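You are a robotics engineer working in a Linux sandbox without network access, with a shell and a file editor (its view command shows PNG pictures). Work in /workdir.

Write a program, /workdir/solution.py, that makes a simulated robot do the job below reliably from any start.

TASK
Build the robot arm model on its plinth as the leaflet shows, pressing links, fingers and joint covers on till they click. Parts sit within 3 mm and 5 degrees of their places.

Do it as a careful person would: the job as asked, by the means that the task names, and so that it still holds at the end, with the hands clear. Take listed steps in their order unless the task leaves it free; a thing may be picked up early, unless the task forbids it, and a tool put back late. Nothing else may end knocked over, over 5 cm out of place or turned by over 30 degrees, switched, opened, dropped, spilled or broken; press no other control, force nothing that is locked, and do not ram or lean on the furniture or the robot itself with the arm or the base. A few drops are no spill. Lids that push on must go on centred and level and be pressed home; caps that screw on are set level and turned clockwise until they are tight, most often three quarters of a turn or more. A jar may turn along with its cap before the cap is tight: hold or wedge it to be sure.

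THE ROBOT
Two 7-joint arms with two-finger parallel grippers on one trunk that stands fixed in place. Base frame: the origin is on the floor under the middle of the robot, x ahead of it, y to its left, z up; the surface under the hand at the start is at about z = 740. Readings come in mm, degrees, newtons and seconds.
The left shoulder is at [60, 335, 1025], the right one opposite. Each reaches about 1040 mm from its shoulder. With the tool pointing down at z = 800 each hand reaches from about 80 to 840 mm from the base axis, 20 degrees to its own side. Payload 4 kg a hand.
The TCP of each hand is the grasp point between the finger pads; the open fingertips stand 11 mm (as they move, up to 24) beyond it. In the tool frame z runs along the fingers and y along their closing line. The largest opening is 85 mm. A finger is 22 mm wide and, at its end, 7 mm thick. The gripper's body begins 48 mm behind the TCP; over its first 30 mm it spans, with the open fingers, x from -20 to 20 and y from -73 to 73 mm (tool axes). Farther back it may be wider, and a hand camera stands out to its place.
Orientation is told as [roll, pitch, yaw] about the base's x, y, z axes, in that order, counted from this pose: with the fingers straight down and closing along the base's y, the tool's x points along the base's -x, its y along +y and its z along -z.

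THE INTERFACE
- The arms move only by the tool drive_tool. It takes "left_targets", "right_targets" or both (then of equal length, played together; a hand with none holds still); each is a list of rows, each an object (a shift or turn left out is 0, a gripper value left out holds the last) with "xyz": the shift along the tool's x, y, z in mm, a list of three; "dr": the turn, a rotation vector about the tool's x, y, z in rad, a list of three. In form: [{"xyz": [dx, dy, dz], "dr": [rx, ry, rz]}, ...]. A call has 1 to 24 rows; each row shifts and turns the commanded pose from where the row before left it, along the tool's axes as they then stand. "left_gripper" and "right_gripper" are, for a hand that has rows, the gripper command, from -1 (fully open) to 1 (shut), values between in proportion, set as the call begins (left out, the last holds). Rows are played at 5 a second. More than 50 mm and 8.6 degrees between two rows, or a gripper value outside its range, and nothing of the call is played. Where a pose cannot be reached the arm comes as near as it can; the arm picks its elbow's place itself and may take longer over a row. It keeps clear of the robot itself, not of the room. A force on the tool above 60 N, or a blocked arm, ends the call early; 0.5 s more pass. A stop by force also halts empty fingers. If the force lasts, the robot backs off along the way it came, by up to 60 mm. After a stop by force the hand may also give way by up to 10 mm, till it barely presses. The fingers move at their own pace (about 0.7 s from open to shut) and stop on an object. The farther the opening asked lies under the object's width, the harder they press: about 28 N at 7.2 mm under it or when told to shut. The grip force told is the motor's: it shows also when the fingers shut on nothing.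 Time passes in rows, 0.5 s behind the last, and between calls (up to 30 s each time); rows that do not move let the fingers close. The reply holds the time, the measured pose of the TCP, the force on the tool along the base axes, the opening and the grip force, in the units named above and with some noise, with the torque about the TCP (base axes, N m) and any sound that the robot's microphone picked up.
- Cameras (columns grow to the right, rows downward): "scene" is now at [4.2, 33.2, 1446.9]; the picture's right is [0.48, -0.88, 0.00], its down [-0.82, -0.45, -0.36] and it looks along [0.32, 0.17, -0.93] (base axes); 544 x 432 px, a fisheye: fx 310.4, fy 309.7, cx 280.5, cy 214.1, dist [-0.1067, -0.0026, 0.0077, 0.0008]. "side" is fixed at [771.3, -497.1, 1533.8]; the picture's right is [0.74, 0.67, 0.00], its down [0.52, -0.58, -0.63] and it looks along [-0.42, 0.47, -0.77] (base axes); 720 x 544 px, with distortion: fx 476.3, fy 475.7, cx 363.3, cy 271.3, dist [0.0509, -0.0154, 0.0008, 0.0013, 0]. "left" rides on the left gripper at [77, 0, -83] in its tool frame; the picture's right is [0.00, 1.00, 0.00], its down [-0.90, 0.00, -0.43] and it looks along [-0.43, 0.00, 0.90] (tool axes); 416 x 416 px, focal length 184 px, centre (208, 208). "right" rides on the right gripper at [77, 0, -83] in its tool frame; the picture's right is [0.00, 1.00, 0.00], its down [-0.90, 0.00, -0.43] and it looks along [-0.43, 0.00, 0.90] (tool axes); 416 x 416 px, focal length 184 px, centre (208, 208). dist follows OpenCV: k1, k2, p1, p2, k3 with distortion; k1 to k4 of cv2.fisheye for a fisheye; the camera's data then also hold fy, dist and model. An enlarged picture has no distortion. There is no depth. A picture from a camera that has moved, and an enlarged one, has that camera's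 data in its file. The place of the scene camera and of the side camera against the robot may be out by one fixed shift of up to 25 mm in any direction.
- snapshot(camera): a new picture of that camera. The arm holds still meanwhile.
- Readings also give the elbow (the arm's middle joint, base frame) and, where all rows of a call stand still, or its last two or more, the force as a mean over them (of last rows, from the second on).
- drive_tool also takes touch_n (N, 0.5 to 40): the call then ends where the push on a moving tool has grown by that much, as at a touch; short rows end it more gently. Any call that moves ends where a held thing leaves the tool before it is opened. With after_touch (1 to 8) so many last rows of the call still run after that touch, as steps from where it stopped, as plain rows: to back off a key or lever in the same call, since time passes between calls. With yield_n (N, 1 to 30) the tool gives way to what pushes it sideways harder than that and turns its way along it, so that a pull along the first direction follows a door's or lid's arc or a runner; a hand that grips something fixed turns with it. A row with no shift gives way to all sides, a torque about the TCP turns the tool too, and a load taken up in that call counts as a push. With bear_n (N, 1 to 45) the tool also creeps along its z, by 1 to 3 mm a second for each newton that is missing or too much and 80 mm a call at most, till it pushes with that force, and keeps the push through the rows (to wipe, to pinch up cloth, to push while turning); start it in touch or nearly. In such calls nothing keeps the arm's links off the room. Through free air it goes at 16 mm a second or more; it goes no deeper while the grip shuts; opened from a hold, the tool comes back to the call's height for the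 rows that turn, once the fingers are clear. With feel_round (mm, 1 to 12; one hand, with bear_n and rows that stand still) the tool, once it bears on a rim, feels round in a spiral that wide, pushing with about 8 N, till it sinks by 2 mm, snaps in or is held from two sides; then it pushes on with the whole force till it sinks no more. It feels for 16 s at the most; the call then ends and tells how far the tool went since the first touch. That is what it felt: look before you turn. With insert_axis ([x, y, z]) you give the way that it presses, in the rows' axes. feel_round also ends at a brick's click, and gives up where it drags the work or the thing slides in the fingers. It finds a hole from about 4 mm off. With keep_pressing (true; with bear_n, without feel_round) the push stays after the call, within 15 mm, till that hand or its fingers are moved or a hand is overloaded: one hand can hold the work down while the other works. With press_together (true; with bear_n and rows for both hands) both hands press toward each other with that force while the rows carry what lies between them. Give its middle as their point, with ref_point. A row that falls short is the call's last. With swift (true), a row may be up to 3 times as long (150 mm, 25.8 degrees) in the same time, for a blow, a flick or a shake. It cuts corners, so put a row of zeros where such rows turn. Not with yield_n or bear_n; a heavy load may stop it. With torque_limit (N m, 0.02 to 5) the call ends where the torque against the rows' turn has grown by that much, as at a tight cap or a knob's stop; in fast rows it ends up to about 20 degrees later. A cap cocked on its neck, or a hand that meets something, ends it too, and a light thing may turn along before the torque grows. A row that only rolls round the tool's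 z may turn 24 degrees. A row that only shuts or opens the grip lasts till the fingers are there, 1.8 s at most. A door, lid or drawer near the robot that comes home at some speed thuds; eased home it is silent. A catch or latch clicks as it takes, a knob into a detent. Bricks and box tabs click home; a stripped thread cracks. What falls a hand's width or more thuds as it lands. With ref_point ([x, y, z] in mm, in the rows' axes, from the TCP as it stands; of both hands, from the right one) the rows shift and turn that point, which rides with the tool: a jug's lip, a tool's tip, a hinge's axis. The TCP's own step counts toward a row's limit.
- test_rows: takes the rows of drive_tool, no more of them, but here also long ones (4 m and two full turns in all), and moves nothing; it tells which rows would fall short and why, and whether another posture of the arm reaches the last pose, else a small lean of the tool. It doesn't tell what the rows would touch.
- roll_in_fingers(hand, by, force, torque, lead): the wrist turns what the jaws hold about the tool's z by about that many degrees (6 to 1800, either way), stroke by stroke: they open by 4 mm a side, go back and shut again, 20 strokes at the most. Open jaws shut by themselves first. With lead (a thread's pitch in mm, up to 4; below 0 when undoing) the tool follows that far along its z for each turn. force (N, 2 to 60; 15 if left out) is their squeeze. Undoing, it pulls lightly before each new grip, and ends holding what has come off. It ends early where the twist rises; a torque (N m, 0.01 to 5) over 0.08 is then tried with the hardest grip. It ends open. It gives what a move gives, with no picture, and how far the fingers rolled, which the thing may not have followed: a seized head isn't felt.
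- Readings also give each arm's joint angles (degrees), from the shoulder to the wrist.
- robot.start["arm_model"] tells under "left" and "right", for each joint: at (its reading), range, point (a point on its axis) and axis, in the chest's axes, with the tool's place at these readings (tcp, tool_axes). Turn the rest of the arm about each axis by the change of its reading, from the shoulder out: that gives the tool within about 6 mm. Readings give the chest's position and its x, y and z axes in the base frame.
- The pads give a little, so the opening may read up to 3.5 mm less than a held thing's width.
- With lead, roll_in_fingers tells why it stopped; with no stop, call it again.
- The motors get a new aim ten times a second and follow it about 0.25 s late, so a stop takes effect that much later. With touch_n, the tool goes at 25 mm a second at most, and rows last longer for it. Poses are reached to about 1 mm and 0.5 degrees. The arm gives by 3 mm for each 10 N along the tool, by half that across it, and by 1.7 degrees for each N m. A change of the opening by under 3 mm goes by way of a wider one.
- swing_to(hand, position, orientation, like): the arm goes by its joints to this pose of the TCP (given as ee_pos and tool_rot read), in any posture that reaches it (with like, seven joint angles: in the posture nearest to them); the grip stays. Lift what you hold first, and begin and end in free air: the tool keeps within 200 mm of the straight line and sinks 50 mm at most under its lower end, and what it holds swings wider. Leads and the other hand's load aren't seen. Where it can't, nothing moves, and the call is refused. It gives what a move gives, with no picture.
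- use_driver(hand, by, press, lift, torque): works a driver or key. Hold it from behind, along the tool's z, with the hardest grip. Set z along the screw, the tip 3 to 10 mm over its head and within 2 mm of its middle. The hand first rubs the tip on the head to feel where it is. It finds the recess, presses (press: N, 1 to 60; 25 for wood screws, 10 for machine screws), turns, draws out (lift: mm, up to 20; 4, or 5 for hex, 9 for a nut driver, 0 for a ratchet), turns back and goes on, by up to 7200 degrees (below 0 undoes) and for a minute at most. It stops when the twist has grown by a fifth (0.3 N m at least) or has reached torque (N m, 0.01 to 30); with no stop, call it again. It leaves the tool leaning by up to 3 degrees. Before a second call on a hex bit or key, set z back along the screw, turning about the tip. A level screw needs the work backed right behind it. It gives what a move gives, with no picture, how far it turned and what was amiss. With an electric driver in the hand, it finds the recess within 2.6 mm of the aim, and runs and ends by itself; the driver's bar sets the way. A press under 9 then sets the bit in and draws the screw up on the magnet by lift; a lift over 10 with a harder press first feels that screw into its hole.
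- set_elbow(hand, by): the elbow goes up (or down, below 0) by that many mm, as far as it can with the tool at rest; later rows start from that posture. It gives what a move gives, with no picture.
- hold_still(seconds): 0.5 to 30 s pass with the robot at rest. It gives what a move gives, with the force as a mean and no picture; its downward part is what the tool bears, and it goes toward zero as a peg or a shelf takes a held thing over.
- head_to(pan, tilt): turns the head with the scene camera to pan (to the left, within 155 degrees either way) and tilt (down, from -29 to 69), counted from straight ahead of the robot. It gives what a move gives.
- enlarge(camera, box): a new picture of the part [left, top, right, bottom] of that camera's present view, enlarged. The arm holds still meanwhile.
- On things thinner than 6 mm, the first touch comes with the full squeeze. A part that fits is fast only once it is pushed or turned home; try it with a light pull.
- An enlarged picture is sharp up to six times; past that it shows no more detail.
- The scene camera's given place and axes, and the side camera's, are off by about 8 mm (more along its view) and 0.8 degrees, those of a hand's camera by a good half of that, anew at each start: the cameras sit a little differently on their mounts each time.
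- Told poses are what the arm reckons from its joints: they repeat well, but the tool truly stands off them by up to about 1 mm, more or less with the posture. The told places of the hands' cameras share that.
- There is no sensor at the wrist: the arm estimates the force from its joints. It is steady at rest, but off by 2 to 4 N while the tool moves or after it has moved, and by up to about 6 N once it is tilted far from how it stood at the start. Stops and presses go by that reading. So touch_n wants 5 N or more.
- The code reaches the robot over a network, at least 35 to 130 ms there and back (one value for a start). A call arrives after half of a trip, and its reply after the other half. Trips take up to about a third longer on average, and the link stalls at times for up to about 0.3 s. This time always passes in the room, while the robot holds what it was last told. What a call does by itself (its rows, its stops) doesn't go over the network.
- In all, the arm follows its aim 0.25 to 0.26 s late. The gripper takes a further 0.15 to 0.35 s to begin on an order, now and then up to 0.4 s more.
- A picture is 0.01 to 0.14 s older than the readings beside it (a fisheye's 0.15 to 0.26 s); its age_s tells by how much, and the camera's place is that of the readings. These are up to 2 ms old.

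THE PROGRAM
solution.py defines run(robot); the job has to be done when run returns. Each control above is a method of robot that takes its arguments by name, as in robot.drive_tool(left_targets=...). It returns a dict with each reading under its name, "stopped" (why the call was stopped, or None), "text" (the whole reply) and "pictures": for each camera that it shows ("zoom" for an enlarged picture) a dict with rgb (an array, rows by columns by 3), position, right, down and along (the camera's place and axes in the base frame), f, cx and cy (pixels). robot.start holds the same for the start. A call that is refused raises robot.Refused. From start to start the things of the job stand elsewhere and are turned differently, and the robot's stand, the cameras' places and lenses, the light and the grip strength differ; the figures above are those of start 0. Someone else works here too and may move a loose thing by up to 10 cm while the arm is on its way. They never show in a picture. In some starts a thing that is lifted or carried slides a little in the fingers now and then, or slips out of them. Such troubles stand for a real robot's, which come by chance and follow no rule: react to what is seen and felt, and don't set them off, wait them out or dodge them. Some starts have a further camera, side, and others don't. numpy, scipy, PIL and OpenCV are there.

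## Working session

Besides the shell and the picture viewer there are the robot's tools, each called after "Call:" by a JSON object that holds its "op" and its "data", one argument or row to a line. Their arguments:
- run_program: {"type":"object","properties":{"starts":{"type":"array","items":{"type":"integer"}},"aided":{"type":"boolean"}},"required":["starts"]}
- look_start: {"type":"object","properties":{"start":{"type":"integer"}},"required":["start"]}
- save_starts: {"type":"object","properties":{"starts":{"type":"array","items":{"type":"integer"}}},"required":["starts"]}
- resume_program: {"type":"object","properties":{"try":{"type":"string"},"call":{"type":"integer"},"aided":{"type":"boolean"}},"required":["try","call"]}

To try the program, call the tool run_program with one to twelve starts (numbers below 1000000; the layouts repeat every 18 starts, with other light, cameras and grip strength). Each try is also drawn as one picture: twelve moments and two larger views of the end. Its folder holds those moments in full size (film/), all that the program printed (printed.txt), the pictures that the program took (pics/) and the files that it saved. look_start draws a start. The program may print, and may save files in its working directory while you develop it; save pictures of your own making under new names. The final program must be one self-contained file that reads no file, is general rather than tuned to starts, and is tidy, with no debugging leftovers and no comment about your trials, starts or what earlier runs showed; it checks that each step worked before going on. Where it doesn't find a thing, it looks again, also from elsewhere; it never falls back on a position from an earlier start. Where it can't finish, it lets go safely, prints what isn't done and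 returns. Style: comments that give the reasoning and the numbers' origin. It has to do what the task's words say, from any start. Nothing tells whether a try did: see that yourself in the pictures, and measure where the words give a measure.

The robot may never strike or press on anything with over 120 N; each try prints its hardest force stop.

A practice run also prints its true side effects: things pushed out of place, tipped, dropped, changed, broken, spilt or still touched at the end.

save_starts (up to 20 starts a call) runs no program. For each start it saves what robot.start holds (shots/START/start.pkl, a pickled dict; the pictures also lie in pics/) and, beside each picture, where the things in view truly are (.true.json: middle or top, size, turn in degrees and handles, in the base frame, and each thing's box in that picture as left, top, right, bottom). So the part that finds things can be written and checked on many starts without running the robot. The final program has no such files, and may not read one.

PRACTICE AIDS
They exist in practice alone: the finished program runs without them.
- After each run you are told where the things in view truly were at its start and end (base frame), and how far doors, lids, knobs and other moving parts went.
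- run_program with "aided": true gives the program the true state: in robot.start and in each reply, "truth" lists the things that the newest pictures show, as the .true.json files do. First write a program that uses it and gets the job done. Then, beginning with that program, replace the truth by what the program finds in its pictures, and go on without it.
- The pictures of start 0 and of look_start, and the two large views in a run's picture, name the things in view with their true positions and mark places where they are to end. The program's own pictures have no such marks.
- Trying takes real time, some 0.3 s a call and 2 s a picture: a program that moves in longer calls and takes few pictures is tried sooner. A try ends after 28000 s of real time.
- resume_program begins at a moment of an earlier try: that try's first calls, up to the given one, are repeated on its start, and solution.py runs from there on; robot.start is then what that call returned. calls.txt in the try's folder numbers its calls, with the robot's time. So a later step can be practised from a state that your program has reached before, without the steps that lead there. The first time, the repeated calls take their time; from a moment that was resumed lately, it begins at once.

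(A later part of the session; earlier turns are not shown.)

```bash
cd /workdir; cat src/g_gfallen.py src/h_look.py
```

```text
# --------------------------------------------------------------------------------------
# Finding a part that fell: it may lie, lean or stand in any way
# --------------------------------------------------------------------------------------

ORIENTATIONS = Rotation.random(6000, random_state=0).as_matrix()       # some 13 degrees apart


def tangent_planes(view, blob, hidden):
    """Planes (outward normal, offset) through the eye that touch the blob where nothing hides it."""
    outline, planes = hull(blob).astype(int), []
    for outward in circle(0, 0, 1, 20):
        x, y = outline[np.argmax(outline @ outward)]
        if not hidden[y, x]:
            a, b = view.rays((x, y) + 0.5 * outward + np.outer((0, 1), (-outward[1], outward[0])))
            normal = unit(np.cross(b, a))
            planes.append(np.r_[normal, normal @ view.T[:3, 3]])
    return planes


def poses_between(kind, planes):
    """A few unlike poses in which the part touches all these planes, the best first.

    Once the part's turn is given, each plane sets one linear condition on its place.
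    """
    normals, offsets = planes[:, :3], planes[:, 3]
    corners, solver = kind.corners[::3].T.astype(np.float32), np.linalg.pinv(normals)

    def placed(R):
        left = offsets - np.array([((n @ R).astype(np.float32) @ corners).max(-1) for n in normals]).T
        places = left @ solver.T
        return places, np.abs(left - places @ normals.T).mean(1)

    R = ORIENTATIONS[np.argsort(placed(ORIENTATIONS)[1])[:60]]
    nudges = np.vstack([np.zeros(3), np.eye(3), -np.eye(3), box(*[(-0.6, 0.6)] * 3)])
    for degrees in (8, 8, 4, 4, 2, 2, 1):
        tried = R[:, None] @ Rotation.from_rotvec(np.radians(degrees) * nudges).as_matrix()
        R = tried[np.arange(len(R)), placed(tried.reshape(-1, 3, 3))[1].reshape(len(R), -1).argmin(1)]
    places, misses = placed(R)
    poses = []
    for k in np.argsort(misses):
        T = pose(R[k], places[k])
        if misses[k] < min(misses.min() + 0.8, 4) and all(apart(T, other)[1] > 20 for other in poses):
            poses.append(T)
    return poses[:6]


def stray_spots(view, colour, room):
    """Where the view shows a patch of that colour, of a part's size, that nothing known explains."""
    scale = view.f / abs(view.T[2, 3] - room.level)
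    known = room.tall + room.pieces(but=[room.plinth] * (colour != "grey"))
    visible = 1 - view.mask([*view.hidden, *known], int(5 * scale) + 1)
    mask = colour_mask(view, colour, scale) & visible
    if colour == "grey":        # of what is dark, only what has sharp edges
        like = likeness(view.rgb, colour)
        edges = np.abs(cv2.GaussianBlur(like, (0, 0), max(0.7, 0.4 * scale))
                       - cv2.GaussianBlur(like, (0, 0), max(2.1, 1.2 * scale))) > 0.1
        mask &= cv2.morphologyEx(edges.astype(np.uint8), cv2.MORPH_CLOSE, disc(22 * scale))
        mask = cv2.morphologyEx(mask, cv2.MORPH_OPEN, disc(6 * scale))
    for blob in blobs(mask, 50 * scale ** 2):
        if view.rays(blob.mean(0))[2] < -0.3:
            spot = view.on_level(blob.mean(0), room.level + 10)
            if len(blob) < 8500 * view.scale(spot) ** 2 and room.inside(spot) > 0 and spot[0] < 1050:
                yield spot


def fallen_guesses(views, kinds, spot, room, around):
    """Rough poses for a part of one of these kinds, which are of one colour, near the spot."""
    if kinds[0] in COVERS:
        spots = spot + box(*[np.arange(-39, 40, 1.5)] * 2, (0,))
        spots[:, 2] = room.floor(spots)
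        turns = [turn(Z, yaw) @ turn(X, tilt) for tilt, yaws in
                 ((0, [0]), (30, range(0, 360, 45)), (60, range(0, 360, 30)), (90, range(0, 180, 12)))
                 for yaw in yaws]
        return list(itertools.islice(cover_guesses(views, kinds, spots, turns, 0.25, 5), 8))
    planes = []
    for view in views:
        known = [*view.hidden, *around]
        mask = colour_mask(view, kinds[0].colour, view.scale(spot)) & (1 - view.mask(known, 3))
        hidden = view.mask(known, 6)
        hidden[:2], hidden[-2:], hidden[:, :2], hidden[:, -2:] = 1, 1, 1, 1
        found = list(blobs(mask, 30 * view.scale(spot) ** 2))
        if found:
            away = [np.linalg.norm(blob - view.project(spot), axis=1).min() for blob in found]
            planes += tangent_planes(view, found[np.argmin(away)], hidden)
    if len(planes) < 16:
        return []
    return [Thing(kind, T) for kind in kinds for T in poses_between(kind, np.array(planes))]


def turned_over(thing):
    """The part with face and back changed over: every plate is its own mirror image."""
    kind = thing.kind
    axis = unit(kind.middle * (1, 1, 0)) if kind not in COVERS else X
    return Thing(kind, thing.T @ shift(0, 0, kind.thick) @ turn(axis, 180))


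def right_way_round(view, thing):
    """From 1, if the view shows the pegs, or else the socket, on the side where they should be, to -1."""
    kind, pieces = thing.kind, thing.pieces()
    if kind.pegs:
        pegs = view.mask(pieces) > view.mask([*pieces[:len(kind.solid)], *view.hidden], 2)
        coloured = colour_mask(view, kind.colour, view.scale(thing.middle()))[pegs]
        return (2.0 * coloured.sum() - pegs.sum()) / max(pegs.sum(), 60)
    sight = unit(apply(inv(thing.T), view.T[:3, 3]))[2]
    radii = np.array([0.15, 0.25, 0.35, 0.45, 0.82]) * kind.corners[:, 0].max()
    rings = np.array([np.c_[circle(0, 0, radius, 24), np.full(24, kind.thick * (sight > 0))] for radius in radii])
    value = sample(cv2.GaussianBlur(view.rgb, (0, 0), 1), view.project(apply(thing.T, rings))).max(-1) + 8
    # A socket's wall is at most half as bright as the back round it.
    darker = np.log(np.median(value[-1]) / np.percentile(value[:-1], 15))
    return np.clip(darker / 0.35 - 1, -1, 1) * -sight


def identify(views, kinds, spot, room):
    """The part that these views show near the spot, or None."""
    around = room.tall + room.pieces(but=[room.plinth])
    for view in views if room.plinth and room.floor(spot) == room.level else ():
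        if (view.T[:2, 3] - spot[:2]) @ (room.plinth.T[:2, 3] - spot[:2]) > 0:      # it stands between
            view.hidden += room.plinth.pieces()
    rated = []
    for guess in fallen_guesses(views, kinds, spot, room, around):
        guess.T, score = fit([Thing(guess.kind)], guess.T, views, spread_of(4, 6), 3.0, around)
        for thing in (guess, turned_over(guess)):
            # It rests on the table or on the plinth, and no peg of it is sunk in them.
            low = thing.corners()[:, 2].min() - room.level
            unsupported = min(abs(low), abs(low - PLINTH.thick), 6)
            side = np.mean([right_way_round(view, thing) for view in views])
            rated.append((score - unsupported / 40 + 0.15 * side, thing))
    log('IDENT', [(round(float(s), 2), t.kind.name[:5], round(t.tilt())) for s, t in sorted(rated, key=lambda p: -p[0])[:5]])  #DEV
    score, thing = max(rated, key=lambda pair: pair[0], default=(0, None))
    return thing if score > 0.4 else None


# --------------------------------------------------------------------------------------
# Looking round
# --------------------------------------------------------------------------------------

class Surveyor:
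    """Keeps the room's description true to what the cameras show."""

    def __init__(self, robot):
        self.rig, self.room = Rig(robot), Room()
        self.arms = (self.rig.left, self.rig.right)
        self.head_offset = np.zeros(3)      # from the head camera's told place to its real one

    def travel(self, arm, goal, q=None):
        Space(self.room, arm).travel(goal, q)

    def park(self, *arms):
        """High and to the side: out of the other arm's way and out of the head camera's view."""
        for arm in arms:
            goal = tool_pose((410, 465 * arm.chain.side, self.room.level + 320), (0, 0, 90 * arm.chain.side))
            if apart(arm.now(), goal)[0] > 10:
                self.travel(arm, goal)

    def overview(self):
        """The table from above, joined from six enlargements that overlap."""
        self.park(*self.arms)
        if np.abs(np.subtract(self.rig.reading["head pan, tilt"], (0, 60))).max() > 1:
            self.rig.call("head_to", pan=0, tilt=60)
            self.rig.call("hold_still", seconds=0.5)        # its pictures are up to 0.26 s old
        tiles = [self.rig.call("enlarge", camera="scene", box=[u, v, u + 160, v + 160])["pictures"]["zoom"]
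                 for v in (60, 195) for u in (60, 192, 324)]
        return top_view(tiles, self.head_offset)

    def map_tall_things(self):
        """Each hand looks ahead from where nothing can stand, from four places 3 cm apart."""
        points = []
        for arm in self.arms:
            side = arm.chain.side
            first = tool_pose((400, 130 * side, self.room.level + 310), (0, 50, 180))
            self.travel(arm, first)
            views = []
            for outward, up in ((0, 0), (30, 0), (60, 10), (60, 45)):
                arm.go(shift(0, outward * side, up) @ first, rest=2)
                views.append(arm.view())
            points.append(stereo_points(views))
            self.park(arm)
        self.room.tall = tall_things(np.vstack(points), self.room.level)

    def views_all_over(self):
        """The head's view of the table; then the hands' views of it, from the likeliest place on."""
        room = self.room
        yield self.overview()
        spots = box((300, 490, 680), (-380, -190, 0, 190, 380), (room.level,))
        for spot in sorted([room.lost_at, *spots], key=lambda spot: np.linalg.norm(spot - room.lost_at)):
            spot = np.r_[spot[:2], room.level]
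            for arm in self.arms[::1 if spot[1] > 0 else -1] if room.inside(spot) > 0 else ():
                space = Space(room, arm, alone=True)
                poses = (self.camera_pose(arm, spot, 380, yaw, lean) for lean in (8, 30) for yaw in range(0, 360, 45))
                T = next((T for T in poses if space.reach(T, 85, 35) is not None), None)
                if T is not None:
                    yield self.view_from(arm, T, spot, 170)
                    break

    def view_from(self, arm, T, spot, radius):
        self.park(self.other(arm))
        self.travel(arm, T)
        arm.go(arm.aim, opening=85)
        return arm.view(spot[None], radius)

    def find_plinth(self, views):
        """Finds the plinth by its label. A pose known from close by stands if the views agree with it."""
        room = self.room
        around = room.tall + [piece for thing in room.model()[1:] for piece in thing.pieces()]
        for view in views:
            for T in plinth_sightings(view, room.level, around, room.plinth.T if room.built else None):
                if not room.plinth or np.any(np.greater(apart(T, room.plinth.T), (5, 4))):
                    room.plinth = Thing(PLINTH, levelled(T, room.level))
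                return
        if not room.built:      # the model may hide its own label
            raise Trouble("the plinth is not to be seen")

    def survey(self, top):
        """Finds the parts in the head's view, as they were laid out: flat and face up."""
        room = self.room
        room.loose = []
        for _, thing in sightings(top, KINDS, room.level, room.tall + room.pieces()):
            if thing.kind in room.missing() and room.inside(thing.middle()) > 0:
                room.loose.append(thing)
        room.low = low_things(top, room.level, room.tall + room.pieces())
        log('SURVEY', [(t.kind.name[:6], *t.middle()[:2].round().tolist()) for t in room.loose], 'MISSING', [k.name for k in room.missing()], len(room.tall), len(room.low))  #DEV

    def camera_pose(self, arm, target, distance, yaw, lean, aside=(0, 0, 0)):
        """The tool's pose for looking at the target; a lean of 25 degrees has the tool upright."""
        camera = (shift(target) @ turn(Z, yaw) @ turn(Y, -lean) @ pose(np.array([Y, X, -Z]).T)
                  @ shift(0, 0, -distance) @ shift(aside))
        return camera @ inv(arm.camera())

    def calibration_poses(self, arm, target):
        """Long shifts without a turn show how the camera is turned; turns show where it sits."""
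        space = Space(self.room, arm)

        def reached(yaw, lean, asides=((0, 0, 0),)):
            poses = [self.camera_pose(arm, target, 230, yaw, lean, aside) for aside in asides]
            return [(T, q) for T in poses if (q := space.reach(T, 85, 35)) is not None]

        yaws = range(0, 360, 30)
        cross = ((0, 0, 20), (-130, 30, 0), (0, 170, -100), (130, 30, 0))
        chosen = max((reached(yaw, lean, cross) for lean in (25, 0, 48) for yaw in yaws), key=len)
        turned = [pair for lean in (25, -8, 52) for yaw in yaws for pair in reached(yaw, lean)]
        if len(chosen) < 3 or len(turned) < 4:
            raise Trouble(f"the {arm.name} camera cannot look at the plinth")
        for _ in range(4):
            unlike = [min(apart(T, other)[1] + 150 * np.linalg.norm(T[:3, 2] - other[:3, 2])
                          for other, _ in chosen) for T, _ in turned]
            chosen.append(turned.pop(int(np.argmax(unlike))))
        return chosen[:-4] + sorted(chosen[-4:], key=lambda pair: abs(pair[1][6] - chosen[0][1][6]))

    def calibrate(self, arm):
        """Finds how the hand's camera really sits: the plinth's label has to come out at the same
        place from all sides. Returns the plinth's pose, which gives the table's height."""
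        room, label, found = self.room, Thing(LABEL, self.room.plinth.T), []
        for T, q in self.calibration_poses(arm, label.middle()):
            self.travel(arm, T, q)
            arm.go(arm.aim, rest=1)
            if not found:           # the head camera's word is good to some 4 cm only
                view = arm.view(label.corners(), 90)
                label.T = next(plinth_sightings(view, room.level, room.tall, label.T), label.T)
            view = arm.view(label.corners(), 20)
            T, score = fit([Thing(LABEL)], label.T, [view], spread_of(8, (1, 1, 2)), 14.0)
            if score > 0.6:
                found.append((view, *match(view, T, LABEL, 0.5)[:3]))
        if len(found) < 6:
            raise Trouble("the plinth's label is not where it was")
        prior = levelled(label.T, room.level)

        def misses(d):
            T, error, *arm_errors = map(from_six, d.reshape(-1, 6))
            return np.concatenate([
                np.sum((view.project(apply(prior @ T, points), view.told @ error @ own) - edges) * normals, 1)
                for own, (view, points, normals, edges) in zip(arm_errors, found)])

        # The plinth lies level; the mount is off by about 5 mm and 0.5 degrees, the arm by under 1 mm.
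        spread = np.r_[spread_of(20, (0.02, 0.02, 5)), spread_of(6, 0.6), np.tile(spread_of(0.4, 0.07), len(found))]
        d = np.zeros(len(spread))
        for cut in (200, 50, 12, 4):
            d = solve_robustly(misses, d, spread, cut)
        log('CAL', arm.name, len(found), d[6:9], np.degrees(d[9:12]), 'level', round(room.level + d[2], 2), 'miss', np.percentile(np.abs(misses(d)), (50, 90)), 'own', np.abs(d / spread)[12:].reshape(-1, 6).max(0), check(self, Thing(PLINTH, prior @ from_six(d[:6]))), round(heading(prior @ from_six(d[:6])), 1))  #DEV
        if np.percentile(np.abs(misses(d)), 90) > 3 or np.abs(d / spread).max() > 6:
            raise Trouble("the views of the plinth's label disagree")
        arm.mount_error = from_six(d[6:12])
        self.park(arm)
        return prior @ from_six(d[:6])

    def get_bearings(self):
        """Maps the room, and brings the three cameras to agree about the plinth."""
        room, top = self.room, self.overview()
        room.outline, room.plinth = table_outline(top, room.level), None
        self.map_tall_things()
        self.find_plinth(itertools.chain([top], self.views_all_over()))
        self.survey(top)
        room.plinth.T = levelled(self.calibrate(self.rig.right), room.level)
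        room.plinth.T = self.calibrate(self.rig.left)
        room.level = room.plinth.T[2, 3]
        top = self.overview()
        for T in plinth_sightings(top, room.level, room.tall, room.plinth.T):
            T, score = fit([Thing(LABEL)], T, [top], spread_of((5, 5, 30), (0.2, 0.2, 3)), 3.0)
            offset = self.head_offset + apply(room.plinth.T, LABEL.middle) - apply(T, LABEL.middle)
            if score > 0.6 and np.linalg.norm(offset) < 70:
                self.head_offset, top.T = offset, shift(offset) @ top.told
                break
        else:
            raise Trouble("the cameras disagree about the plinth")
        room.outline = table_outline(top, room.level)
        self.survey(top)
        log('BEARINGS', offset, room.level)  #DEV

    def look_at(self, arm, thing):
        """Sets a lying part's pose from the hand's camera; returns how far it was from the old one."""
        room, old = self.room, thing.T
        around = room.tall + [piece for other in room.model() if other is not thing for piece in other.pieces()]
        for margin in (22, 130):        # it may have been moved by up to 10 cm
            view = arm.view(thing.corners(), margin)
            if thing is room.plinth:
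                poses = list(plinth_sightings(view, room.level, room.tall, old))
            else:
                kinds = [kind for kind in KINDS if kind.colour == thing.kind.colour]
                twins = [other.middle() for other in room.loose if other.kind is thing.kind and other is not thing]
                poses = [seen.T for _, seen in sightings(view, kinds, room.level, around)
                         if seen.kind is thing.kind
                         and all(np.linalg.norm(seen.middle() - twin) > 15 for twin in twins)]
            if poses:
                thing.T = levelled(poses[0], room.level)
                if thing.kind in COVERS:
                    thing.T[:3, :3] = old[:3, :3]
                moved = np.linalg.norm(thing.corners() - apply(old, thing.kind.corners), axis=1).max()
                log('LOOK', thing.kind.name, margin, thing.middle(), round(heading(thing.T), 1), 'moved', round(moved, 1), check(self, thing))  #DEV
                return moved
        room.forget(thing)
        raise Trouble(f"the {thing.kind.name} is not where it was")

    def model_view(self, arm, points=None):
        """A picture of the model, or of these points of it; a held part hides some of it."""
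        if points is None:
            things = self.room.model()
            points = np.vstack([thing.corners() for thing in things[1:] or [Thing(LABEL, things[0].T)]])
        view = arm.view(points, 12)
        if arm.load:
            view.hidden += [apply(arm.now(), piece) for piece in arm.load.pieces()]
        return view

    def find_model(self, views):
        """Sets the model's pose from the edges of its coloured parts, or of the label before any.

        The post stands loose in its hole and leans by some 2 degrees under the parts' weight. The
        plinth's frame is taken to lean with it, so that the seats keep their places in that frame.
        """
        room, foot = self.room, shift(*HOLE, PLINTH.thick - 10)
        parts = [Thing(step.kind, inv(foot) @ step.seat) for step in room.built if step.kind not in COVERS]
        around = [piece for thing in room.loose + room.model() for piece in thing.pieces()
                  if thing in room.loose or thing.kind in COVERS]
        if parts:
            around.append(apply(room.plinth.T @ STEPS[0].seat, TENON))
        spread = spread_of((6, 6, 2), (1.5, 0.6, 2) if parts else (0.15, 0.15, 2))
        parts = parts or [Thing(LABEL, inv(foot))]
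        for reach in (6.0, 14.0):
            T, score = fit(parts, room.plinth.T @ foot, views, spread, reach, around,
                           levelled(room.plinth.T @ foot, room.level + foot[2, 3]))
            if score > 0.6:
                break
        log('MODEL', len(views), round(score, 2), (T @ inv(foot))[:3, 3], np.degrees(rotvec(inv(levelled(T, 0)) @ T))[:2], round(heading(T), 2), check(self, Thing(parts[-1].kind if room.built else PLINTH, T @ parts[-1].T)))  #DEV
        show('model', views, [Thing(p.kind, T @ p.T) for p in parts], around)  #DEV
        if score > 0.45:
            room.plinth.T = T @ inv(foot)
        return score > 0.45

    def find_load(self, arm):
        """Sets the held part's pose in the tool. It may slide and spin between the pads, no more."""
        load, tool = arm.load, arm.now()
        view = arm.view(apply(tool, load.corners()), 10)
        around = [piece for thing in self.room.things() for piece in thing.pieces()
                  if thing.kind.colour == load.kind.colour]
        T, score = fit([load], tool, [view], spread_of((2, 1, 2), (0.3, 2, 0.7)), 5.0, around)
        log('LOAD', load.kind.name, round(score, 2), (d := to_six(inv(tool) @ T))[:3], np.degrees(d[3:]), check(self, Thing(load.kind, T @ load.T)))  #DEV
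        show('load', [view], [Thing(load.kind, T @ load.T)], around)  #DEV
        if score > 0.5:
            load.T = inv(tool) @ T @ load.T
        return score > 0.5

    def views_of(self, spot, radius):
        """Pictures of a spot from four sides, taken from well over whatever may stand there."""
        room, choices = self.room, []
        points = room.points()
        points = points[(points[:, 2] > spot[2] + 12) & (np.linalg.norm(points - spot, axis=1) > 25)]
        for arm in self.arms:
            space, poses = Space(room, arm, alone=True), []
            for lean, yaw in itertools.product((35, 52, -20), range(0, 360, 30)):
                T = self.camera_pose(arm, spot, 290 if lean > 40 else 240, yaw, lean)
                eye = (T @ arm.camera())[:3, 3]
                if to_segment(points, spot, eye).min(initial=99) > 12 and (q := space.reach(T, 85, 25)) is not None:
                    poses.append((unit(eye - spot), T, q))
            chosen = poses[:1]
            while 0 < len(chosen) < min(4, len(poses)):
                chosen.append(min(poses, key=lambda new: max(new[0] @ old[0] for old in chosen)))
            if chosen:
                choices.append((np.var([way for way, _, _ in chosen], axis=0).sum(), arm, chosen))
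        _, arm, chosen = max(choices, key=lambda choice: choice[0], default=(0, None, []))
        return [self.view_from(arm, T, spot, radius) for _, T, _ in sorted(chosen, key=lambda pose: pose[2][6])]

    def examine(self, spot, colour):
        """Looks closely at a spot for a missing part of that colour, and notes how it lies."""
        room = self.room
        kinds = [kind for kind in KINDS if kind.colour == colour and kind in room.missing()]
        spot = np.r_[spot[:2], room.floor(spot) + 12]
        views = self.views_of(spot, max(kind.radius for kind in kinds) + 40)
        thing = identify(views, kinds, spot, room) if len(views) > 1 else None
        examined(self, views, kinds, spot, thing)  #DEV
        if thing:
            if room.lies_flat(thing):
                thing.T = levelled(thing.T, room.level)
            room.loose.append(thing)

    def suspect_spots(self, colour):
        """Where a missing part of that colour may be, the likeliest places first."""
        room, tried = self.room, []
        for n, view in enumerate(self.views_all_over()):
            spots = list(stray_spots(view, colour, room))
            if colour == "grey" and n == 1:     # no wide view shows a cover on the plinth, which is as dark
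                spots += list(apply(room.plinth.T, box((-38, 38), (-28, 28), (0,))))
            log('STRAYS', colour, n, [s[:2].round().tolist() for s in spots])  #DEV
            for spot in sorted(spots, key=lambda spot: np.linalg.norm(spot - room.lost_at))[:6]:
                if all(np.linalg.norm((spot - other)[:2]) > 15 for other in tried):
                    tried.append(spot)
                    yield spot

    def search(self):
        """Looks for the missing parts till they are found, or the whole table has been seen."""
        for colour in sorted({kind.colour for kind in self.room.missing()}):
            for spot in self.suspect_spots(colour):
                self.examine(spot, colour)
                if all(kind.colour != colour for kind in self.room.missing()):
                    break

    def other(self, arm):
        return self.rig.left if arm is self.rig.right else self.rig.right
```

```bash
cd /workdir; cat src/i_move.py src/dbg.py tmp/x.py tmp/drop.py
```

```text
# --------------------------------------------------------------------------------------
# Picking parts up and moving them about the table
# --------------------------------------------------------------------------------------

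HOVER = 70.0        # mm over a grip: the camera's axis crosses the tool's 78 mm beyond the TCP
EMPTY = 5.0         # the thinnest grip is 11 mm, and the pads give 3.5 mm
TILTS = (0, 25, 45, 60, 70, 76, 82, 90, 135, 180)       # ways to set a part down, the best first
LIFT = 45.0         # clears the highest lying part, the post with its 31 mm


class Handler(Surveyor):
    def grip_posture(self, space, T, hold, least):
        """The joint angles for coming down on a part at T with that gap to all else, or None."""
        grip = T @ hold.G
        q = space.reach(grip, hold.opening, least, at_table=True)
        above = None if q is None else space.chain.refine(shift(HOVER * hold.back(T)) @ grip, q)
        if above is not None and space.chain.within(above, 0.7) and space.gap(above, hold.opening) >= least:
            return q
        return None

    def can_grip(self, *arguments):
        return self.grip_posture(*arguments) is not None

    def come_near(self, arm, goal, away):
        """Goes to a pose that is shifted away from the goal, in the posture that leads to it."""
        start, q = shift(away) @ goal, arm.chain.solve(goal)
        self.travel(arm, start, None if q is None else arm.chain.refine(start, q))

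    def take(self, arm, thing, hold, lift=LIFT):
        """Picks a part up, after a last look if it lies flat. False if it lay elsewhere: plan anew."""
        room, name, back = self.room, thing.kind.name, hold.back(thing.T)
        self.park(self.other(arm))
        self.come_near(arm, thing.T @ hold.G, HOVER * back)
        arm.go(arm.aim, opening=hold.opening)
        if room.lies_flat(thing) and self.look_at(arm, thing) > 14:
            return False
        grip = thing.T @ hold.G
        if Space(room, arm, but=[thing]).reach(grip, hold.opening, 1.5, at_table=True) is None:
            return False
        room.forget(thing)      # if anything goes wrong from here on, it has to be found again
        arm.settle(shift(back * (thing.kind.thick + 4 if room.lies_flat(thing) else 35)) @ grip, within=0.6)
        if arm.move(grip, touch_n=9, rest=1) and apart(arm.now(), grip)[0] > 2.5:
            raise Trouble(f"the fingers met something on the way down to the {name}")
        arm.grip(0)
        if not max(hold.width - 8, EMPTY) < arm.opening() < hold.width + 4:
            arm.grip(hold.opening)
            raise Trouble(f"the fingers missed the {name}")
        arm.load, arm.hold = Thing(thing.kind, inv(arm.now()) @ thing.T), hold
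        arm.load.T[1, 3] = inv(hold.G)[1, 3]        # the jaws centre it
        arm.go(shift(0, 0, lift) @ arm.aim, step=15)
        self.check_load(arm)
        return True

    def check_load(self, arm):
        if arm.opening() < EMPTY:
            raise Trouble(f"the {arm.load.kind.name} slipped out of the fingers")

    def put(self, arm, T):
        """Lays the held part down at T."""
        grip = T @ inv(arm.load.T)
        self.come_near(arm, grip, LIFT * Z)
        self.check_load(arm)
        self.set_down(arm, grip)

    def set_down(self, arm, grip):
        """Lowers the held part till it touches, lets go, and looks how it has come to lie."""
        room = self.room
        arm.move(grip, touch_n=9, rest=1)
        self.check_load(arm)
        thing = Thing(arm.load.kind, arm.now() @ arm.load.T)
        arm.grip(arm.hold.opening)
        arm.load, room.lost_at = None, thing.middle()
        arm.go(shift(HOVER * arm.hold.back(thing.T)) @ arm.aim, step=10 if thing.tilt() > 8 else 20)
        if thing.tilt() > 8:
            self.examine(thing.middle(), thing.kind.colour)
        else:
            thing.T = levelled(thing.T, room.level)
            room.add(thing)
            self.look_at(arm, thing)

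    def plan_carry(self, thing, places):
        """An arm, a hold and a place, or None: as early a place as can be, with little turn of the wrist."""
        spaces = [Space(self.room, arm, but=[thing], alone=True) for arm in self.arms]
        for least in (10, 3):
            for _, holds in itertools.groupby(carrying_holds(thing.kind), lambda hold: abs(hold.lean)):
                picks = [(space, hold, q) for hold in holds for space in spaces
                         if (q := self.grip_posture(space, thing.T, hold, least)) is not None]
                for T in itertools.islice(places(thing), 300) if picks else ():
                    ways = [(np.abs(q - end).max() + 100 * hold.rank, space.arm, hold) for space, hold, q in picks
                            if (end := self.grip_posture(space, T, hold, 8)) is not None]
                    if ways:
                        return *min(ways, key=lambda way: way[0])[1:], T
        return None

    def plan_turn(self, thing, tilts=TILTS):
        """An arm, a grip and a pose for a part however it lies, or None."""
        picks = []
        for arm in self.arms:
            space = Space(self.room, arm, but=[thing], alone=True)
            for grip in pinches(thing):
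                if (q := self.grip_posture(space, thing.T, grip, 2.5)) is not None:
                    gap = min(space.gap(q, grip.opening, at_table=True), 10)
                    picks.append((slant(grip.back(thing.T)) / 2 + 8 * grip.rank - 2 * gap, space, grip))
        return self.plan_laying(thing, picks, self.free_places, tilts)

    def plan_laying(self, thing, picks, places, tilts=TILTS):
        """Of these (cost, space, grip), the one that sets the part down as nearly face up as a hand can
        lean. Let go so, it drops on its back, or it stands on edge and the next grip does the rest."""
        poses = list(itertools.islice(places(thing), 80)) if picks else []
        for tilt in tilts:
            options = []
            for cost, space, grip in picks:
                lying = tipped(thing.kind, grip, tilt)
                low, lean = undersides(lying @ grip.G, grip.opening), slant(-(lying @ grip.G)[:3, 2])
                drop = max(0, 1.5 - low[:2].min(), 6 - low[2:].min())
                height = Thing(thing.kind, lying).corners()[:, 2].max()
                # A long part must not be left standing on end: it could fall any way.
                if drop < 6 and lean < STEEPEST and (height < 70 or tilt < 80):
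                    over_grip = height - low[:2].mean()
                    options.append((cost + lean / 2 + 2 * drop + over_grip / 3, space, grip, shift(0, 0, drop) @ lying))
            for _, space, grip, lying in sorted(options, key=lambda option: option[0])[:8]:
                for T in poses:
                    if self.can_grip(space, T @ lying, grip, 10):
                        return space.arm, grip, T @ lying
        return None

    def carry(self, thing, places):
        """Moves a part toward lying flat at one of places(thing). False if no hand can do that."""
        plan = self.plan_carry(thing, places) if self.room.lies_flat(thing) else None
        plan = plan or self.plan_turn(thing)
        if plan:
            arm, hold, T = plan
            log('CARRY', thing.kind.name, arm.name, type(hold).__name__, 'w', round(hold.width), 'lean', round(slant(-(thing.T @ hold.G)[:3, 2])), round(slant(-(T @ hold.G)[:3, 2])), 'tilt', round(thing.tilt()), round(slant(T[:3, 2])), thing.middle(), '->', apply(T, thing.kind.middle))  #DEV
            if self.take(arm, thing, hold):
                self.put(arm, T)
        return bool(plan)

    def tidy(self):
        """Finds the missing parts and lays the fallen ones flat, as far as that can be done."""
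        room = self.room
        for _ in range(8):
            self.search()
            if not any(self.carry(thing, self.free_places) for thing in room.loose if not room.lies_flat(thing)):
                return

    def free_places(self, thing):
        """Poses for the part, pegs up, with room all round: the near and the roomy ones first."""
        room, kind = self.room, thing.kind
        taken = cKDTree(np.vstack([room.points(but=[thing]), *(other.points() for other in room.reserved)])[:, :2])
        spots = box(range(270, 720, 25), range(-300, 400, 25), (room.level,))
        edge = np.array([room.inside(spot) for spot in spots]) - kind.radius
        rim, found = hull(kind.points[:, :2]), []
        rim = np.vstack([np.linspace(a, b, 1 + int(np.linalg.norm(b - a) / 8))
                         for a, b in zip(rim, np.roll(rim, -1, 0))] + [kind.middle[:2]])
        for yaw in [0] if kind in COVERS and room.lies_flat(thing) else range(-135, 181, 45):
            T = turn(Z, heading(thing.T) + yaw) @ shift(-kind.middle * (1, 1, 0))
            gap = np.minimum(edge, taken.query(spots[:, None, :2] + rim @ T[:2, :2].T + T[:2, 3])[0].min(1))
            cost = np.linalg.norm(spots - thing.middle(), axis=1) - 5 * np.minimum(gap, 50) + abs(yaw) / 2
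            found += [(c, shift(spot) @ T) for c, spot in zip(cost[gap > 18], spots[gap > 18])]
        return [T for _, T in sorted(found, key=lambda pair: pair[0])]

# ---- dev only
import pickle as _pk, time as _tm
np.set_printoptions(precision=2,suppress=True,linewidth=170)
def log(*a):
    with open('log.txt','a') as f: print(*a,file=f)
def _rec(control,a,r):
    if isinstance(r,dict): r=dict(r,pictures={k:dict(p,rgb=cv2.imencode('.png',np.ascontiguousarray(p['rgb']))[1]) for k,p in (r.get('pictures') or {}).items()})
    with open('rec.pkl','ab') as f: _pk.dump((control,a,r),f)
_init=Rig.__init__
def _init2(self,robot):
    _rec('start',{},robot.start); _init(self,robot)
Rig.__init__=_init2
_call=Rig.call
_n=[0]
def _logged(self,control,**a):
    try: r=_call(self,control,**a)
    except self.robot.Refused as e:
        log('   REFUSED',control,e); _rec(control,a,str(e)); raise
    _n[0]+=1; _rec(control,a,r)
    self.truth=r.get('truth',getattr(self,'truth',None))
    if control in('enlarge','snapshot'): return r
    h=a.get('hand') or ('left' if 'left_targets' in a else 'right')
    ex=[l[:170] for l in r['text'].split('\n') if not l.startswith(('left_','right_','chest','head','time','left joints','right joints','stopped','stops so','hardest','tru'))]
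    o={k:v for k,v in a.items() if 'targets' not in k and k not in('position','orientation','like','hand','insert_axis')}
    log('   #%d %.1f %s %s'%(_n[0],r['time'],control[:5],h[0]),len(a.get(h+'_targets',[])),{k:round(v,2) for k,v in o.items()} or '',r[h+'_ee_pos'],r[h+'_tool_rot'],'F',r[h+'_force'],'w',r[h+'_grip_width'],r[h+'_gripper_force'],'q',[round(x) for x in r[h+'_joint angles']],(r['stopped'] or '')[:110],ex or '')
    return r
Rig.call=_logged
def dump(name,o): _pk.dump(o,open(name+'.pkl','wb'))
def vd(v): return dict(rgb=v.rgb.astype(np.uint8),right=v.told[:3,0],down=v.told[:3,1],along=v.told[:3,2],position=v.told[:3,3],f=v.f,cx=v.centre[0]+.5,cy=v.centre[1]+.5,hidden=v.hidden,err=inv(v.told)@v.T)
_NAMES={"model plinth":PLINTH,"shoulder post":POST,"upper arm link":UPPER,"forearm link":FORE,"gripper body":BODY,"gripper finger":FINGER,"large joint cover":LARGE,"medium joint cover":MEDIUM,"small joint cover":SMALL}
def check(b,thing):
    tr=[t for t in getattr(b.rig,'truth',None) or [] if _NAMES.get(t['name']) is thing.kind]
    if not tr: return ''
    c=apply(thing.T,(thing.kind.corners.min(0)+thing.kind.corners.max(0))/2)
    t=min(tr,key=lambda t:np.linalg.norm(c-t['centre']))
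    return 'TRUTH d %s yaw %s tilt %s'%((c-t['centre']).round(1),t.get('yaw'),t.get('tilt'))
_shown=[0]
def show(name,views,things,around=()):
    ims=[]
    for v in views:
        im=(255*(np.clip(v.rgb[...,::-1],0,255)/255)**.7).astype(np.uint8).copy()
        for t in things:
            ar=[*around,*(p for o in things if o is not t for p in o.pieces())]
            pts,_=rim_points(v,t.T,t.kind,ar)
            for u in v.project(apply(t.T,pts)): cv2.circle(im,tuple(np.round(u*16).astype(int).tolist()),14,(0,0,255),-1,cv2.LINE_AA,4)
            p,n,e,_=match(v,t.T,t.kind,0.5,ar)
            if len(p):
                for u,x in zip(e,np.sum((v.project(apply(t.T,p))-e)*n,1)):
                    if abs(x)<1: cv2.circle(im,tuple(np.round(u*16).astype(int).tolist()),14,(0,255,255),-1,cv2.LINE_AA,4)
        ims.append(im)
    _shown[0]+=1
    n='v%03d_%s_%d'%(_shown[0],name,_n[0])
    cv2.imwrite(n+'.jpg',np.hstack(ims)); dump(n,dict(views=[vd(v) for v in views],things=[(t.kind.name,t.T) for t in things],around=list(around)))
def examined(b,views,kinds,spot,thing):
    tr=[t for t in getattr(b.rig,'truth',None) or [] if _NAMES.get(t['name']) in kinds and np.linalg.norm(spot-t['centre'])<90]
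    log('EXAMINE',spot,len(views),thing and (thing.kind.name,round(thing.tilt()),thing.middle(),'low',round(thing.corners()[:,2].min()-b.room.level,1),check(b,thing)),'' if thing else [(t['name'],t['centre'],t['tilt']) for t in tr])
    dump('ex%d'%_n[0],dict(views=[vd(v) for v in views],kinds=[k.name for k in kinds],truth=tr,spot=spot,room=room_state(b.room),found=thing and (thing.kind.name,thing.T)))
def room_state(r):
    return dict(level=r.level,outline=r.outline,tall=r.tall,low=r.low,loose=[(t.kind.name,t.T) for t in r.loose],plinth=r.plinth and r.plinth.T,built=len(r.built),lost_at=r.lost_at)
_run=run
_binit=Builder.__init__
def _b2(self,robot):
    global B; B=self; _binit(self,robot)
Builder.__init__=_b2
_work=Builder.work
def _w2(self):
    import traceback
    try: _work(self)
    except Trouble as t: log('TROUBLE',len(self.room.built),t); raise
    except Exception: log('CRASH',traceback.format_exc()); raise
Builder.work=_w2
_print=print
def print(*a,**k):
    if k or not str(a[0]).startswith('Starting'): _print(*a,**k)
def verdict():
    B.rig.call('snapshot',camera='scene'); tr=B.rig.truth
    if not tr: return
    out=[]
    for s in B.room.built:
        t=B.room.placed(s); c=apply(t.T,(t.kind.corners.min(0)+t.kind.corners.max(0))/2)
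        out.append(round(float(min([np.linalg.norm(c-x['centre']) for x in tr if _NAMES.get(x['name']) is s.kind],default=-1)),1))
    log('VERDICT',out)
def run(robot):
    _run(robot); verdict()
_rng=[None]; _dropped=collections.Counter()
def _drop(arm,why):
    _dropped[len(B.room.built)]+=1
    log('DROP',why,arm.load.kind.name,arm.now()[:3,3],'tilt',round(slant((arm.now()@arm.load.T)[:3,2])))
    arm.grip(min(85,arm.hold.width+14)); arm.drive([{'xyz':[0,0,-55]},{},{},{}],swift=True); arm.aim=arm.now(); arm.grip(0)
    raise Trouble('dev drop')
def _roll(arm,p):
    if _rng[0] is None: _rng[0]=np.random.default_rng(SEED+int(abs(arm.rig.robot.start['left_ee_pos'][0])*10))
    return arm.load and arm.load.kind is not PLINTH and not _dropped[len(B.room.built)] and _rng[0].random()<p
_travel=Space.travel
def _t2(self,goal,q=None):
    arm=self.arm
    if slant(-goal[:3,2])>70 and _roll(arm,P1):
        q=self.chain.solve(goal) if q is None else q
        way=np.array([arm.joints(),*self.route(q)]); L=np.r_[0,np.cumsum(np.abs(np.diff(way,axis=0)).max(1))]; u=_rng[0].uniform(.35,.97)*L[-1]
        for k in way[1:][L[1:]<u]: arm.swing(k)
        arm.swing(np.array([np.interp(u,L,c) for c in way.T])); _drop(arm,'route')
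    _travel(self,goal,q)
Space.travel=_t2
_measure=Builder.measure
def _m2(self,step,order):
    if _roll(self.presser,P2): _drop(self.presser,'look')
    _measure(self,step,order)
Builder.measure=_m2
SEED,P1,P2=1,.5,.25
```

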